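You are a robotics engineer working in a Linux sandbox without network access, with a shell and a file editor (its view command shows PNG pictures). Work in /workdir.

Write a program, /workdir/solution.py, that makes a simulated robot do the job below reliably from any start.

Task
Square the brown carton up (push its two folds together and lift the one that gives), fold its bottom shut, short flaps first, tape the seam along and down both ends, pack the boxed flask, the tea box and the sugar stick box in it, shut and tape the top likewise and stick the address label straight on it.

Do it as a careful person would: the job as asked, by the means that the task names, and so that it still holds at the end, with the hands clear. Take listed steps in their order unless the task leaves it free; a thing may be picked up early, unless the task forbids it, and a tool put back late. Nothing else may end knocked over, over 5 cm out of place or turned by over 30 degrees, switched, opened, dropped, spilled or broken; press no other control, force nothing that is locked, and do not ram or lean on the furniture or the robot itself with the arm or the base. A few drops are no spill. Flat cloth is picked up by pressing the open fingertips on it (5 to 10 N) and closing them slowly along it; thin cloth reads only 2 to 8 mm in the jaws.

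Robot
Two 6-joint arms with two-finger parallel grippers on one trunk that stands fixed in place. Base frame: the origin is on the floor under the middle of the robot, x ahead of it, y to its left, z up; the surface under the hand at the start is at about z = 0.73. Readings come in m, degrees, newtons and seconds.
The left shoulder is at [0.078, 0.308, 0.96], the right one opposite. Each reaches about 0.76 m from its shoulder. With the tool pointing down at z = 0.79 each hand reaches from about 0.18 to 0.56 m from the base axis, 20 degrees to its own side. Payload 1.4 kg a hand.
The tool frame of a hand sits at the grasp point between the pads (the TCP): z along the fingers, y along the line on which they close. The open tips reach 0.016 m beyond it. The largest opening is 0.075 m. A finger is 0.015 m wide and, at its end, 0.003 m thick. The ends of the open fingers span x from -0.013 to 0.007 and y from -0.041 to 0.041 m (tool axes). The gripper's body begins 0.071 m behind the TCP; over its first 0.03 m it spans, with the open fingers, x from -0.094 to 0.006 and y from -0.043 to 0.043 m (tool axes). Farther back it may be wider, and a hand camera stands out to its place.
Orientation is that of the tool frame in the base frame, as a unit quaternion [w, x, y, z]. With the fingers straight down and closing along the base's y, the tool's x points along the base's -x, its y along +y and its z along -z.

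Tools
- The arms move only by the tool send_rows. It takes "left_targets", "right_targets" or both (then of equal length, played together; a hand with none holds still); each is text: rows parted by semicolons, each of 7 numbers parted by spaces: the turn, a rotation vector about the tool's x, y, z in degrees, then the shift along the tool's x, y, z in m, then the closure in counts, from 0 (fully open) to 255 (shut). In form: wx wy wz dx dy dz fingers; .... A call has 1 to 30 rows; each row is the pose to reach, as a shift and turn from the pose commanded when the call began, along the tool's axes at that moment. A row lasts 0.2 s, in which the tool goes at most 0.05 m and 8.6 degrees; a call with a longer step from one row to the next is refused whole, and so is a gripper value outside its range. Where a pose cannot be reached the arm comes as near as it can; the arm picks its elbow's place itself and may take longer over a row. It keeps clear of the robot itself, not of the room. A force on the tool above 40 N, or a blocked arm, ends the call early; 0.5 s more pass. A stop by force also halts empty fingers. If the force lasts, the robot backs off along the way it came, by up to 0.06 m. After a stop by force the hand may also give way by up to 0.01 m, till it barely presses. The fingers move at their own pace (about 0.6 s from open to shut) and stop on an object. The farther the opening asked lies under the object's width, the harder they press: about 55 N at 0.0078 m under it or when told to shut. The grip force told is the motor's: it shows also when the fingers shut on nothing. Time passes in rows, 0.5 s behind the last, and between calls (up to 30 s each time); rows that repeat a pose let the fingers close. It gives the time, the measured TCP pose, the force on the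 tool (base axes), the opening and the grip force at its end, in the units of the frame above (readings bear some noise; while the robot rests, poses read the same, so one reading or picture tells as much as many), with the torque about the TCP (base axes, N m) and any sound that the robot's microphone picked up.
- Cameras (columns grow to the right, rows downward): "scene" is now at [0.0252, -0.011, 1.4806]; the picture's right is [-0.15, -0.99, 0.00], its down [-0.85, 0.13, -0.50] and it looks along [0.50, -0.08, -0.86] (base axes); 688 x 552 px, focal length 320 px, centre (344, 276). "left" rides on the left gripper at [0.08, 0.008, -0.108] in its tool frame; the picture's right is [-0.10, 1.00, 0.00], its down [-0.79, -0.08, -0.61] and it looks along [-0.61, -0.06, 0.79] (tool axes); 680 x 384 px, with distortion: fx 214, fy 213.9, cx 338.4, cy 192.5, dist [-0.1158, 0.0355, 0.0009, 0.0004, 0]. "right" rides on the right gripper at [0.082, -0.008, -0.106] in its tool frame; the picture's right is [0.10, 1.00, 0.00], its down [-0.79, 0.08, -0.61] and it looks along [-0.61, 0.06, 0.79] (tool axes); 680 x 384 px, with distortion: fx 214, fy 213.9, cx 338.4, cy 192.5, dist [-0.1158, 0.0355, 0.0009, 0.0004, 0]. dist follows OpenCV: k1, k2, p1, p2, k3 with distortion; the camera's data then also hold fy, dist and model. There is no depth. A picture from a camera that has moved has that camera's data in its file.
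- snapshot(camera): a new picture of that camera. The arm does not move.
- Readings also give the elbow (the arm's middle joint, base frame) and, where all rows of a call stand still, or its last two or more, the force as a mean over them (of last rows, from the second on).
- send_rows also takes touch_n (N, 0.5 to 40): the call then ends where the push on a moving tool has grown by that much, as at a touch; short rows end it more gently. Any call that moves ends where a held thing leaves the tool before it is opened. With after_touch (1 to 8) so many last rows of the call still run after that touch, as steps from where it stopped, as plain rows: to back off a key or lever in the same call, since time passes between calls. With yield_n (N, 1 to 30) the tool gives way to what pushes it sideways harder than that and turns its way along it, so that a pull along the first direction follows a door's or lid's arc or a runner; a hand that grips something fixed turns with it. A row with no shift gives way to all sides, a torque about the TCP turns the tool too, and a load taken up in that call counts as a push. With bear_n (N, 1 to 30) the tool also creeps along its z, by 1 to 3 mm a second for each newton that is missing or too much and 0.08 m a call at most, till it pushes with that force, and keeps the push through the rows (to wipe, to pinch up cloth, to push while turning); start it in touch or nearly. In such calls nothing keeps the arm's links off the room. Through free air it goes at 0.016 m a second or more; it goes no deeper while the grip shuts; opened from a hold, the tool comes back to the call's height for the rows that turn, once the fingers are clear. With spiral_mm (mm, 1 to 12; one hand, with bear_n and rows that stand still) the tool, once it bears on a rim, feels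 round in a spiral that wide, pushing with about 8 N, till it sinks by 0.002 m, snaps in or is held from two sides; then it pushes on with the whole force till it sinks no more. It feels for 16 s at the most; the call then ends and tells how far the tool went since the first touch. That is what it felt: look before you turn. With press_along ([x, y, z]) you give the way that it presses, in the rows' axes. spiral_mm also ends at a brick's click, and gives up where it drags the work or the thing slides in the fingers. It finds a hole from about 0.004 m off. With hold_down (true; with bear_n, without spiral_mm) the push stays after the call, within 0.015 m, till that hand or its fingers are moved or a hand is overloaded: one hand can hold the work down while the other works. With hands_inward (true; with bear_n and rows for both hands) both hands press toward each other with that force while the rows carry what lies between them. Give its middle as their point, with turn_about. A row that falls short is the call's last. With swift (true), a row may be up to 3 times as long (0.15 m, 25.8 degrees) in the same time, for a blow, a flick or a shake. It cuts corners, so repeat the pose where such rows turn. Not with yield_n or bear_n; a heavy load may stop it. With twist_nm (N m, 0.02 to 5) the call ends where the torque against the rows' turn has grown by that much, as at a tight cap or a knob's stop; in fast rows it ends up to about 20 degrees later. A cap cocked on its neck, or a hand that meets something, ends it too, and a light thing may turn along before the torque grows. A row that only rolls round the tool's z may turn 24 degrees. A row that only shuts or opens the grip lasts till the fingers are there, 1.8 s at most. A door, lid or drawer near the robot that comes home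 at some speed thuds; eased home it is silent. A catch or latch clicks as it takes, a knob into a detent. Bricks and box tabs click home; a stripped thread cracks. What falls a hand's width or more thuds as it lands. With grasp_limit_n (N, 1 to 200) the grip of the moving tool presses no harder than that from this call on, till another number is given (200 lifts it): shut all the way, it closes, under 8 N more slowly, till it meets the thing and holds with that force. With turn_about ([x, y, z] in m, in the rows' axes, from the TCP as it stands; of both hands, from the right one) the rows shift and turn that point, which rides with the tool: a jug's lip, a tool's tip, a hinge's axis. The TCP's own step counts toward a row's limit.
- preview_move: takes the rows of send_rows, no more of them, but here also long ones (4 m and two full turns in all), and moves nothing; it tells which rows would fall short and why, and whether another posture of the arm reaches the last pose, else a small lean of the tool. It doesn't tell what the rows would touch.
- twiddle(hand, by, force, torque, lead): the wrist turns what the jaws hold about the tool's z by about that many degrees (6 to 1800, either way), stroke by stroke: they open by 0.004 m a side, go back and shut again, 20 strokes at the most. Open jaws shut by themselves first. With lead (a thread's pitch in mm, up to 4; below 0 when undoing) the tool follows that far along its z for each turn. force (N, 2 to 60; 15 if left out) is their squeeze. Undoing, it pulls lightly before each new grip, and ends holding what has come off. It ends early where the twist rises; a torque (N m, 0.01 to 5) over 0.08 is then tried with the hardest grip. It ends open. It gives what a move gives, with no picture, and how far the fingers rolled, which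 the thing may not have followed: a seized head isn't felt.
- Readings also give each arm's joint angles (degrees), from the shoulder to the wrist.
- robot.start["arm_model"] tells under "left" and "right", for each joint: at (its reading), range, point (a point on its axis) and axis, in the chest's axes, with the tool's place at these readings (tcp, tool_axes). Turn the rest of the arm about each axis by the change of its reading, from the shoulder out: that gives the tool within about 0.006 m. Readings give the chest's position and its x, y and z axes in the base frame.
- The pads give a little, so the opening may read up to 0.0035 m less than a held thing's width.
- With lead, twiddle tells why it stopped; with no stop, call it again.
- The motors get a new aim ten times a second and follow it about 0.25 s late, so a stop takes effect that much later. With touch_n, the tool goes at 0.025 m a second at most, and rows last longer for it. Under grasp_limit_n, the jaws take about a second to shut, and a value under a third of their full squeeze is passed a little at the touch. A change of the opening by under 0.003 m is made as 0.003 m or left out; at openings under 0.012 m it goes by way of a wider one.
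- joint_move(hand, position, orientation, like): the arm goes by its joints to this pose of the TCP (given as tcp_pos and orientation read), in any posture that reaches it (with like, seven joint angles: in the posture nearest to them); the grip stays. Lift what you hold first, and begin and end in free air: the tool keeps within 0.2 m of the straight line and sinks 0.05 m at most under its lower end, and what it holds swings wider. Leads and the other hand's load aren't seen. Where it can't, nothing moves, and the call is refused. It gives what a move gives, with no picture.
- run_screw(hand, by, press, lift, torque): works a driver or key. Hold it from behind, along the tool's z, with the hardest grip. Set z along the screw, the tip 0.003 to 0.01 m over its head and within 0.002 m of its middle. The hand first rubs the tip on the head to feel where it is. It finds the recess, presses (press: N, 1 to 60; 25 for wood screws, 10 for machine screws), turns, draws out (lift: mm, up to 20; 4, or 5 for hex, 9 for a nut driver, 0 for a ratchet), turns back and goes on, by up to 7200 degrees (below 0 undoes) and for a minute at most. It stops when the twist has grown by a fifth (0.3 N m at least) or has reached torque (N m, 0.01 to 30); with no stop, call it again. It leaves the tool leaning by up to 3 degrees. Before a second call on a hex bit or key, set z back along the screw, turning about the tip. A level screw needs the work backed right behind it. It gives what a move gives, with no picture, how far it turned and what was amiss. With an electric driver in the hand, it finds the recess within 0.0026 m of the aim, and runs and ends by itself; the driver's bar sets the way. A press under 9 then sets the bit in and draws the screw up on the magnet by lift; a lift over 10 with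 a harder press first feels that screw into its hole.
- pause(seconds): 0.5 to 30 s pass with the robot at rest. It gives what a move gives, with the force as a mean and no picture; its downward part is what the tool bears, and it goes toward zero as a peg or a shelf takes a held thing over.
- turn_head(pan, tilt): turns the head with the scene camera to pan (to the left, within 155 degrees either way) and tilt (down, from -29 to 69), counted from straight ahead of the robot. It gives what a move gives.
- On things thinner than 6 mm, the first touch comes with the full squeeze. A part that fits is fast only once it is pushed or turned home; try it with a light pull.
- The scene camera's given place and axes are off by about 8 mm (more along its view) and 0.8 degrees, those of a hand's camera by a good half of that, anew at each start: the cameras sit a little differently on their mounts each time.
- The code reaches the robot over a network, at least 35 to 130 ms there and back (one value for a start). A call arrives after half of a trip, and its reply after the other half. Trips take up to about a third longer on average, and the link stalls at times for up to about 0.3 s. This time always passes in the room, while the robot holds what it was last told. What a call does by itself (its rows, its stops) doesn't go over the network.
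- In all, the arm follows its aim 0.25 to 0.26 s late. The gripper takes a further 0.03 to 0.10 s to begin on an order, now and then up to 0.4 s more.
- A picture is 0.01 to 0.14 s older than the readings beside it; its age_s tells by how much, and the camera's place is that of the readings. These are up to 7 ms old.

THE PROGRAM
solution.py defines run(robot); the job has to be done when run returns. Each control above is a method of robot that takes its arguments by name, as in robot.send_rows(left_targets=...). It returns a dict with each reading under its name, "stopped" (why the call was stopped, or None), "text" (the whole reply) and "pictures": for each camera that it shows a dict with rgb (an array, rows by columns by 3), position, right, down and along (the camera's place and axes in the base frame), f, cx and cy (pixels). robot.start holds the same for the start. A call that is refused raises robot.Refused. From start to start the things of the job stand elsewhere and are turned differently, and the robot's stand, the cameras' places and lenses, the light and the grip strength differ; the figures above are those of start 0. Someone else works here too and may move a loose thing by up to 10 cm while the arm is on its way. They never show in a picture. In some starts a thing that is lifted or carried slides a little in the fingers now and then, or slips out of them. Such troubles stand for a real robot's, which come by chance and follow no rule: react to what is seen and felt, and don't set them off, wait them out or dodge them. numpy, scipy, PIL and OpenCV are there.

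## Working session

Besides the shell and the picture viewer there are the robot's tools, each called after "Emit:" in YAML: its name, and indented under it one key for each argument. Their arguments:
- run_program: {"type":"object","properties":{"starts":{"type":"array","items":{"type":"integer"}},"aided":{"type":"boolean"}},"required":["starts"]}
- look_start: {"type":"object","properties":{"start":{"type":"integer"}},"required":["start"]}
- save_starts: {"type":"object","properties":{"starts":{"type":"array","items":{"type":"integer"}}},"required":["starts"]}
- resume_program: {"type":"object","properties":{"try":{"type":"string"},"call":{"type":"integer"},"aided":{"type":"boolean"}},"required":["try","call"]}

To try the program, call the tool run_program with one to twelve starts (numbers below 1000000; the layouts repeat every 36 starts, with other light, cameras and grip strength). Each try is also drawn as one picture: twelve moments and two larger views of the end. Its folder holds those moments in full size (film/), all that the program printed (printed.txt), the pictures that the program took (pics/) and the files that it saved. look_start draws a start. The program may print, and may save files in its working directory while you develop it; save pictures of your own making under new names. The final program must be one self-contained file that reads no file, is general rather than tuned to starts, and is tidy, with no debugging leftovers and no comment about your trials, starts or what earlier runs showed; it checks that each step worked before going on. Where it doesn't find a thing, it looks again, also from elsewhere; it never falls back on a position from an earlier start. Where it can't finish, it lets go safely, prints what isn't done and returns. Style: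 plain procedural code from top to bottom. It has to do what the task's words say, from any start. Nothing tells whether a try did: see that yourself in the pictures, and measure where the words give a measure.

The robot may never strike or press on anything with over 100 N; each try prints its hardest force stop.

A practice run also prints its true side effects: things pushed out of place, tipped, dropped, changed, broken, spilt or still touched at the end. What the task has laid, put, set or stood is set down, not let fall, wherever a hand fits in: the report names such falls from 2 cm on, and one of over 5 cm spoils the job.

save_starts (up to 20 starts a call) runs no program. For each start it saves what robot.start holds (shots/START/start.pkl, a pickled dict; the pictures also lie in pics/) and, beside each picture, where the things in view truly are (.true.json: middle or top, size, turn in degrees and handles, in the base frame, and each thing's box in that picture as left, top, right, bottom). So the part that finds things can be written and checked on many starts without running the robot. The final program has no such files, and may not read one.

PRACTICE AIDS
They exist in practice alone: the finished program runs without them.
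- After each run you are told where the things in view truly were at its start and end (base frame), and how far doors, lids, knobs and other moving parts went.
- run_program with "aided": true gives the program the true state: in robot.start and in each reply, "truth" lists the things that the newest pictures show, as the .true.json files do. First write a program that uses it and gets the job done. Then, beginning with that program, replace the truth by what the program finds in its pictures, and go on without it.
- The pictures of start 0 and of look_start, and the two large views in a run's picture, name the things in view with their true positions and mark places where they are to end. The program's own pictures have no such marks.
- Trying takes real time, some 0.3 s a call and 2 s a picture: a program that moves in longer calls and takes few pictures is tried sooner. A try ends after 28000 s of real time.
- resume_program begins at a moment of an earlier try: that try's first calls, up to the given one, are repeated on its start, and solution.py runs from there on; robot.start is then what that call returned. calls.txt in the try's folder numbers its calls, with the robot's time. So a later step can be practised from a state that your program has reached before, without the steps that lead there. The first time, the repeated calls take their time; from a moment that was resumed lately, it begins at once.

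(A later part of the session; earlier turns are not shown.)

```bash
cd /workdir; wc -l src/*.py; cat src/1_arm.py
```

```text
   447 src/1_arm.py
   528 src/2_vision.py
   253 src/3_things.py
   233 src/4_erect.py
   423 src/5_close.py
    75 src/6_pack.py
    91 src/7_label.py
   145 src/8_plan.py
    63 src/9_run.py
  2258 total
"""Sets up a flat carton, tapes its bottom, packs three boxes, tapes its top and labels it.

Lengths are in metres, angles in degrees, forces in newtons, all in the robot's base frame unless said otherwise.
"""
import re
from contextlib import suppress
from itertools import product

import cv2
import numpy as np
from scipy.ndimage import map_coordinates
from scipy.spatial.transform import Rotation

X, Y, Z = np.eye(3)
TABLE = 0.73
HANDS = ("left", "right")
SIDE = {"left": 1.0, "right": -1.0}
CHANCE = np.random.default_rng(0)

STATE = {}   # the robot, its last reply and what has been learnt about the cameras and the table
ARMS = {}    # for each hand: its calibration, the way it was last sent to and what it holds
THINGS = {}  # for each thing on the table: the middle of its footprint, its yaw and its size
PLAN = {}    # for each stage of the job: the place on the table at which the arms can do it
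DONE = set()


class Trouble(Exception):
    """A step did not work."""


def check(worked, complaint):
    if not worked:
        raise Trouble(complaint)


# ---------------------------------------------------------------- geometry

def cos(degrees):
    return np.cos(np.radians(degrees))


def sin(degrees):
    return np.sin(np.radians(degrees))


def heading(degrees):
    return np.array([cos(degrees), sin(degrees), 0.0])


def wrap(degrees, period=360):
    return (degrees + period / 2) % period - period / 2


def turn(axis, degrees):
    x, y, z = axis
    cross = np.array([[0, -z, y], [z, 0, -x], [-y, x, 0]])
    angle = np.radians(degrees)[..., None, None]
    return np.eye(3) + np.sin(angle) * cross + (1 - np.cos(angle)) * (cross @ cross)


def rotvec(axes):
    return Rotation.from_matrix(axes).as_rotvec(degrees=True)


def tool(yaw, pitch, roll=0.0):
    """Axes of a tool that points along `yaw`, `pitch` below the level, with its camera underneath."""
    return turn(Z, yaw) @ turn(Y, pitch - 90) @ np.diag([-1.0, 1, -1]) @ turn(Z, roll)


def on_table(x, y):
    return np.array([x, y, TABLE])


def block(centre, size):
    return np.array([[x, y, z] for x in (-0.5, 0.5) for y in (-0.5, 0.5) for z in (-0.5, 0.5)]) * size + centre


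def posed(parts, x, y, yaw):
    axes = turn(Z, yaw)
    return [on_table(x, y) + part @ axes.T for part in parts]


def blend(one, other, part):
    """The place, a middle and a yaw, part of the way from one to another."""
    return one[0] + (other[0] - one[0]) * part, one[1] + (other[1] - one[1]) * part


def apart(one, other):
    """How far two places differ, with a degree counted as two millimetres."""
    return np.hypot(np.linalg.norm((one[0] - other[0])[:2]), 0.002 * wrap(one[1] - other[1], 180))


def gap(one, other):
    """The gap between the footprints of two things; negative where they overlap."""
    sides = [turn(Z, yaw)[:2, :2] for _, yaw, _ in (one, other)]
    normals = np.hstack(sides).T
    extent = sum(np.abs(normals @ axes) @ np.asarray(thing[2][:2]) / 2 for axes, thing in zip(sides, (one, other)))
    return (np.abs(normals @ (one[0] - other[0])[:2]) - extent).max()


# ---------------------------------------------------------------- the arms

LIMITS = np.array([[-148, 173], [-88, 118], [2, 175], [-88, 88], [2, 178], [-118, 118]], float)
SAFE_LIMITS = LIMITS + [[0, 0], [0, 0], [18, 0], [0, 0], [0, 0], [0, 0]]
STIFFNESS = np.array([80.0, 80, 80, 10, 10, 10])
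FELL_SHORT = " hand out of reach, approached as far as the arm can"
TIP = np.array([0, 0, 0.016])
WIDE = 0.075
HAND_BALLS = np.array([[-0.003, 0, 0.006, 0.011], [-0.01, 0, -0.018, 0.02], [-0.02, 0, -0.042, 0.03], [-0.058, 0, -0.052, 0.028],
                       [-0.015, 0.025, -0.08, 0.026], [-0.015, -0.025, -0.08, 0.026], [-0.072, 0.025, -0.08, 0.026],
                       [-0.072, -0.025, -0.08, 0.026], [-0.044, 0, -0.12, 0.038], [-0.044, 0, -0.165, 0.04],
                       [0.08, 0, -0.108, 0.022], [0.035, 0, -0.11, 0.015]])
TRUNK = [(on_table(0.04, 0), 0, (0.24, 0.86, 0.14)), (on_table(0, 0), 0, (0.14, 0.14, 0.8)),
         (on_table(0.06, 0.3), 0, (0.1, 0.1, 0.28)), (on_table(0.06, -0.3), 0, (0.1, 0.1, 0.28))]


def root(hand):
    return np.array([0.06, 0.3 * SIDE[hand], 0.96]) + ARMS[hand]["shift"]


def forward(hand, q):
    """Shoulder, elbow, wrist, wrist centre and TCP at these joint angles, and the tool's axes."""
    s, q = -SIDE[hand], np.transpose(q)
    r1 = turn(Z, s * q[0])
    r2 = r1 @ turn(Y, q[1])
    r3 = r2 @ turn(Y, q[2] - 90)
    r4 = r3 @ turn(Y, q[3] - 90)
    r6 = r4 @ turn(X, -s * (q[4] - 90)) @ turn(Z, -s * q[5])
    links = [r1 @ [0.02, 0, 0], r2 @ [0, 0, 0.264], r3 @ [0.245, 0, 0.06], r4 @ [0, 0, -0.074], r6 @ [-0.044, 0, -0.1663]]
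    return root(hand) + np.cumsum(links, axis=0), r6 @ np.diag([-1.0, 1, -1])


def inverse(hand, p, R):
    """Joint angles for this pose, and how many degrees (or millimetres of stretch) are left to the arm's limits."""
    s = -SIDE[hand]
    wrist = p - R @ [0.044, 0, 0.1663] - root(hand)
    yaw = np.degrees(np.arctan2(wrist[1], wrist[0]))
    local = turn(Z, -yaw) @ R @ np.diag([-1.0, 1, -1])
    pitch = wrap(np.degrees(np.arctan2(local[2, 2], -local[0, 2])) - 90) + 90
    side = np.degrees(np.arcsin(np.clip(-local[1, 2], -1, 1)))
    a = np.hypot(wrist[0], wrist[1]) - 0.02 - 0.074 * cos(pitch)
    b = wrist[2] + 0.074 * sin(pitch)
    upper, lower = 0.264, np.hypot(0.245, 0.06)
    d = min(np.hypot(a, b), 0.997 * (upper + lower))
    q2 = 90 - np.degrees(np.arctan2(b, a) + np.arccos(np.clip((upper ** 2 + d ** 2 - lower ** 2) / (2 * upper * d), -1, 1)))
    q3 = np.degrees(np.arccos(np.clip((d ** 2 - upper ** 2 - lower ** 2) / (2 * upper * lower), -1, 1)) + np.arctan2(0.06, 0.245))
    roll = (turn(Y, pitch - 90) @ turn(X, side)).T @ local
    q = np.array([s * yaw, q2, q3, pitch - q2 - q3 + 90, 90 - s * side, -s * np.degrees(np.arctan2(roll[1, 0], roll[0, 0]))])
    return q, min(spare(hand, q), (upper + lower - np.hypot(a, b)) * 1000)


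def spare(hand, q):
    read = q - ARMS[hand]["offset"]
    return min((read - LIMITS[:, 0]).min(), (LIMITS[:, 1] - read).min())


def wind_up(hand, q, wrench):
    """How far the soft joints give while the hand exerts this force and torque. An arm that gives much more counts as blocked."""
    if not wrench.any():
        return np.zeros(6)
    points, R = forward(hand, q)
    s = -SIDE[hand]
    across = turn(Z, s * q[0]) @ Y
    ahead = turn(Z, s * q[0]) @ turn(Y, q[1] + q[2] + q[3] - 180) @ X
    axes = np.array([s * Z, across, across, across, -s * ahead, s * R[:, 2]])
    levers = points[4] - np.vstack([root(hand), points[[0, 1, 2, 3, 3]]])
    give = np.degrees((np.cross(axes, levers) @ wrench[:3] + axes @ wrench[3:]) / STIFFNESS)
    return give * 17 / max(np.linalg.norm(give @ axes), 17)


def way(p, R, width=None, push=(0, 0, 0), at=None, twist=(0, 0, 0)):
    """A true pose of the TCP, the opening, and what the hand exerts there: `push` at the point `at`, and `twist`."""
    p, push = np.array(p, float), np.array(push, float)
    return p, R, width, np.r_[push, twist + np.cross(np.zeros(3) if at is None else at - p, push)]


def read_pose(hand):
    w, x, y, z = STATE["last"][hand + "_orientation"]
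    return np.array(STATE["last"][hand + "_tcp_pos"]), Rotation.from_quat([x, y, z, w]).as_matrix()


def joints(hand):
    p, R = read_pose(hand)
    return inverse(hand, p + ARMS[hand]["shift"], R)[0] + ARMS[hand]["offset"]


def pose(hand):
    points, R = forward(hand, joints(hand))
    return points[4], R


def point_of(hand, spot):
    p, R = pose(hand)
    return p + R @ spot


def lag(hand):
    """How far the TCP is from where it was sent."""
    return pose(hand)[0] - ARMS[hand]["way"][0]


def skew(hand):
    """By how much the tool is turned from where it was sent."""
    return np.linalg.norm(rotvec(pose(hand)[1] @ ARMS[hand]["way"][1].T))


def opening(hand):
    return STATE["last"][hand + "_opening"]


def command(hand, p, R, wrench):
    """The pose to send so that the soft arm truly stands at (p, R) while it exerts the wrench."""
    q, margin = inverse(hand, p, R)
    check(margin > -25, "the %s arm doesn't reach" % hand)
    points, axes = forward(hand, np.clip(q - ARMS[hand]["offset"] + ARMS[hand]["trim"] + wind_up(hand, q, wrench), *SAFE_LIMITS.T))
    return points[4] - ARMS[hand]["shift"], axes


def trim(*hands):
    """From now on, aims further by what the joints lag behind."""
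    for hand in hands:
        behind = inverse(hand, *ARMS[hand]["way"][:2])[0] - joints(hand)
        ARMS[hand]["trim"] = np.clip(ARMS[hand]["trim"] + behind, -3, 3)


def untrim(*hands):
    for hand in hands:
        ARMS[hand]["trim"] = np.zeros(6)


def rows_for(paths, speed, spin):
    """Rows that take the hands along their paths: the number of the way that each leads to, and each hand's aim."""
    rows, aims = [], {hand: ARMS[hand]["aim"] for hand in paths}
    for k, ways in enumerate(zip(*paths.values())):
        legs = {}
        for hand, (p, R, _, wrench) in zip(paths, ways):
            (p0, R0), (p1, R1) = aims[hand], command(hand, p, R, wrench)
            legs[hand], aims[hand] = (p0, R0, p1 - p0, rotvec(R0.T @ R1)), (p1, R1)
        seconds = max(max(np.linalg.norm(shift) / speed, np.linalg.norm(swing) / spin) for _, _, shift, swing in legs.values())
        count = max(1, int(np.ceil(seconds / 0.2 - 1e-6)))
        for part in np.arange(1, count + 1) / count:
            rows.append((k, {hand: (p0 + shift * part, R0 @ Rotation.from_rotvec(swing * part, degrees=True).as_matrix())
                             for hand, (p0, R0, shift, swing) in legs.items()}))
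    return rows


def follow(paths, speed=0.2, spin=40.0, **options):
    """Plays equally long lists of ways for the given hands, together. A way that falls short is left for the next one."""
    paths = {hand: [(p, R, ARMS[hand]["way"][2] if width is None else width, wrench) for p, R, width, wrench in path] for hand, path in paths.items()}
    rows = rows_for(paths, speed, spin)
    while rows:
        count = int(np.ceil(len(rows) / np.ceil(len(rows) / 30)))
        chunk, rows, texts = rows[:count], rows[count:], {}
        for hand, path in paths.items():
            p0, R0 = ARMS[hand]["aim"]
            texts[hand + "_targets"] = "; ".join("%.3f %.3f %.3f %.5f %.5f %.5f %d" % (
                *rotvec(R0.T @ aims[hand][1]), *(R0.T @ (aims[hand][0] - p0)), round(255 * (1 - path[k][2] / WIDE))) for k, aims in chunk)
        STATE["last"] = STATE["robot"].send_rows(**texts, **options)
        short = {hand: re.match(r"row (\d+)", STATE["last"].get(hand + FELL_SHORT, "")) for hand in paths}
        k, aims = chunk[min([int(found[1]) for found in short.values() if found] + [count]) - 1]
        for hand, path in paths.items():
            ARMS[hand].update(way=path[k], aim=aims[hand])
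        if STATE["last"]["stopped"]:
            resume_after_stop(paths)
            raise Trouble(STATE["last"]["stopped"])
        if any(short.values()):
            for hand in paths:
                if short[hand]:
                    ARMS[hand].update(aim=command(hand, *pose(hand), paths[hand][k][3]), adrift=True)
                paths[hand] = paths[hand][k + 1:]
            rows = rows_for(paths, speed, spin)


def settle(hand):
    """After a stop or a short row the hand's aim is known only roughly. A joint move, in free air, sets it anew."""
    p, R = ARMS[hand]["aim"]
    if ARMS[hand]["adrift"]:
        with suppress(STATE["robot"].Refused):
            STATE["last"] = STATE["robot"].joint_move(hand=hand, position=p.tolist(), like=list(STATE["last"][hand + "_joint angles"]),
                                                      orientation=np.roll(Rotation.from_matrix(R).as_quat(), 1).tolist())
            ARMS[hand]["adrift"] = False


def resume_after_stop(moving):
    """A stop leaves both hands limp where they stand."""
    for hand in HANDS:
        ARMS[hand].update(aim=read_pose(hand), adrift=True)
        if "(%s hand): the held thing left" % hand in STATE["last"]["stopped"]:
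            ARMS[hand]["held"] = []
        if hand in moving:
            ARMS[hand]["way"] = way(*pose(hand), ARMS[hand]["way"][2])
            untrim(hand)


def move(hand, *path, **options):
    follow({hand: path}, **options)


def both(*makers, **options):
    follow({hand: [make(hand) for make in makers] for hand in HANDS}, **options)


def body(hand, q, width, held):
    """Middles and radii of balls that cover the forearm, the hand and what it holds."""
    (_, elbow, wrist, centre, tcp), R = forward(hand, q)
    ahead = np.cross(centre - wrist, turn(Z, -SIDE[hand] * np.transpose(q)[0]) @ Y)
    spread = np.array([0, width / 2, 0, 0])
    balls = np.vstack([HAND_BALLS[:3] + spread, HAND_BALLS[:3] - spread, HAND_BALLS[3:], *held])
    arm = [np.linspace(elbow, wrist, 6, axis=-2), np.linspace(centre, centre + 0.6 * ahead, 2, axis=-2)]
    middles = np.concatenate(arm + [tcp[..., None, :] + balls[:, :3] @ np.swapaxes(R, -1, -2)], axis=-2)
    return middles, np.r_[np.full(8, 0.042), balls[:, 3]]


def present_body(hand):
    return body(hand, joints(hand), opening(hand), ARMS[hand]["held"])


def room(middles, radii, things):
    """How far balls keep from the trunk and from the things. A fourth figure in a size tells how far the front leans back."""
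    gaps = []
    for centre, yaw, size in TRUNK + list(things):
        local = (middles - centre) @ turn(Z, yaw)
        d = np.abs(local) - np.multiply(size[:3], (0.5, 0.5, 1))
        gaps.append(np.linalg.norm(np.maximum(d, 0), axis=-1) + np.minimum(d.max(-1), 0))
        if len(size) > 3:
            gaps[-1] = np.maximum(gaps[-1], (local + size[0] / 2 * X) @ (sin(size[3]) * Z - cos(size[3]) * X))
    return (np.min(gaps, axis=0) - radii).min(-1)


def obstacles(*but):
    return [thing for name, thing in THINGS.items() if name not in but]


def route(hand, start, end):
    """Joint angles to pass so that the arm keeps clear of the table, the things and the other arm, with its wrist ahead of its shoulder."""
    others, sizes = present_body("left" if hand == "right" else "right")
    things, ends = obstacles(), np.array([start, end])

    def clearance(q):
        middles, radii = body(hand, q, ARMS[hand]["way"][2], ARMS[hand]["held"])
        between = (np.linalg.norm(middles[..., None, :] - others, axis=-1) - sizes).min(-1) - 0.01
        ahead = ((middles[..., 6, :] - root(hand)) * (turn(Z, -SIDE[hand] * q[:, 0]) @ X)).sum(-1) - 0.06
        return np.min([room(middles, radii, things), (np.minimum(between, middles[..., 2] - TABLE) - radii).min(-1), ahead], axis=0)

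    tight = clearance(ends)

    def free(a, b, margin=0.03):
        q = np.linspace(a, b, int(np.abs(b - a).max() / 2.5) + 2)
        need = np.minimum((tight + 0.001 * np.abs(q[:, None] - ends).max(-1)).min(-1), margin) - 0.003
        return (clearance(q) >= need).all()

    def scattered(q, by):
        return np.clip(q + CHANCE.normal(size=6) * by, LIMITS[:, 0] + [8, 8, 25, 8, 8, 8], LIMITS[:, 1] - 8)

    def length(a, b, c):
        middles = body(hand, np.vstack([np.linspace(a, b, 5), np.linspace(b, c, 5)]), 0, ARMS[hand]["held"])[0]
        return np.linalg.norm(np.diff(middles, axis=0), axis=-1).sum()

    def drawn_tight(path):
        for i in CHANCE.permutation(list(range(1, len(path) - 1)) * 150):
            a, b, c = path[i - 1:i + 2]
            q = scattered(b + ((a + c) / 2 - b) * CHANCE.uniform(0, 0.4), CHANCE.uniform(0, 8))
            if length(a, q, c) < length(a, b, c) and free(a, q, 0.04) and free(q, c, 0.04):
                path[i] = q
        return path[1:]

    trees = [[[start]], [[end]]]
    for k in range(2000):
        ours, theirs = trees[k % 2], trees[1 - k % 2]
        target = scattered(ends[k % 2], CHANCE.uniform(10, 50))
        path = min(ours, key=lambda branch: np.linalg.norm(branch[-1] - target))
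        if k > 0:
            step = path[-1] + (target - path[-1]) * min(1, 30 / np.linalg.norm(target - path[-1]))
            if not free(path[-1], step):
                continue
            path = path + [step]
            ours.append(path)
        other = min(theirs, key=lambda branch: np.linalg.norm(branch[-1] - path[-1]))
        if free(path[-1], other[-1]):
            path = other + path[::-1] if k % 2 else path + other[::-1]
            short = [start]
            while len(path) > 1:
                path = path[next(i for i in range(len(path) - 1, 0, -1) if i == 1 or free(path[0], path[i])):]
                short.append(path[0])
            return drawn_tight(short)
    raise Trouble("the %s arm finds no free way" % hand)


def travel(hand, goal):
    """Takes a hand through free air to a way."""
    p, R, width, wrench = ARMS[hand]["way"]
    if goal[2] is not None:
        width = goal[2]
        ARMS[hand]["way"] = p, R, width, wrench
    q = [inverse(hand, p, R)[0]]
    for via in route(hand, q[0], inverse(hand, *goal[:2])[0]):
        q += list(np.linspace(q[-1], via, int(np.abs(via - q[-1]).max() * 2) + 2)[1:])
    points, axes = forward(hand, np.array(q))
    steps = np.maximum(np.linalg.norm(np.diff(points[4], axis=0), axis=1) / 0.036,
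                       np.linalg.norm(rotvec(np.swapaxes(axes[:-1], 1, 2) @ axes[1:]), axis=1) / 7.2)
    rows = np.flatnonzero(np.diff(np.floor(np.cumsum(steps)))) + 1
    untrim(hand)
    settle(hand)
    move(hand, *[(points[4][i], axes[i], width, wrench) for i in rows], goal, speed=0.23, spin=42)
    check(np.linalg.norm(lag(hand)) < 0.04, "the %s hand doesn't get there" % hand)
    settle(hand)


def resting(hand):
    """A way aside, out of the scene camera's view of the table."""
    return way([0.2, 0.56 * SIDE[hand], 1.02], tool(45 * SIDE[hand], 70), WIDE)


def at_rest(hand):
    return np.linalg.norm(pose(hand)[0] - resting(hand)[0]) < 0.03


def rest(*hands):
    for hand in hands:
        if not at_rest(hand):
            check(not ARMS[hand]["held"], "the %s hand isn't free" % hand)
            travel(hand, resting(hand))


def arms_apart(left, right):
    """How far the arms keep from each other in the postures that they are sent to for these ways."""
    bodies = []
    for hand, (p, R, width, wrench) in zip(HANDS, (left, right)):
        q = inverse(hand, p, R)[0]
        bodies.append(body(hand, q + wind_up(hand, q, wrench), width, ()))
    (middles, radii), (others, sizes) = bodies
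    return (np.linalg.norm(middles[:, None] - others, axis=-1) - radii[:, None] - sizes).min()


def ease(hand, ways, things, held=()):
    """How well ways suit the arm's reach and the room between the things: 1 is ample, below 0 they don't fit."""
    worst = 1.0
    for p, R, width, wrench in ways:
        q, margin = inverse(hand, p, R)
        if margin < -10:
            return margin / 10
        middles, radii = body(hand, q, width, held)
        camera = (p + R @ HAND_BALLS[10, :3])[2] - HAND_BALLS[10, 3] - TABLE
        worst = min(worst, margin / 10, spare(hand, q + wind_up(hand, q, wrench)) / 10, min(room(middles, radii, things), camera) / 0.02)
    return worst
```

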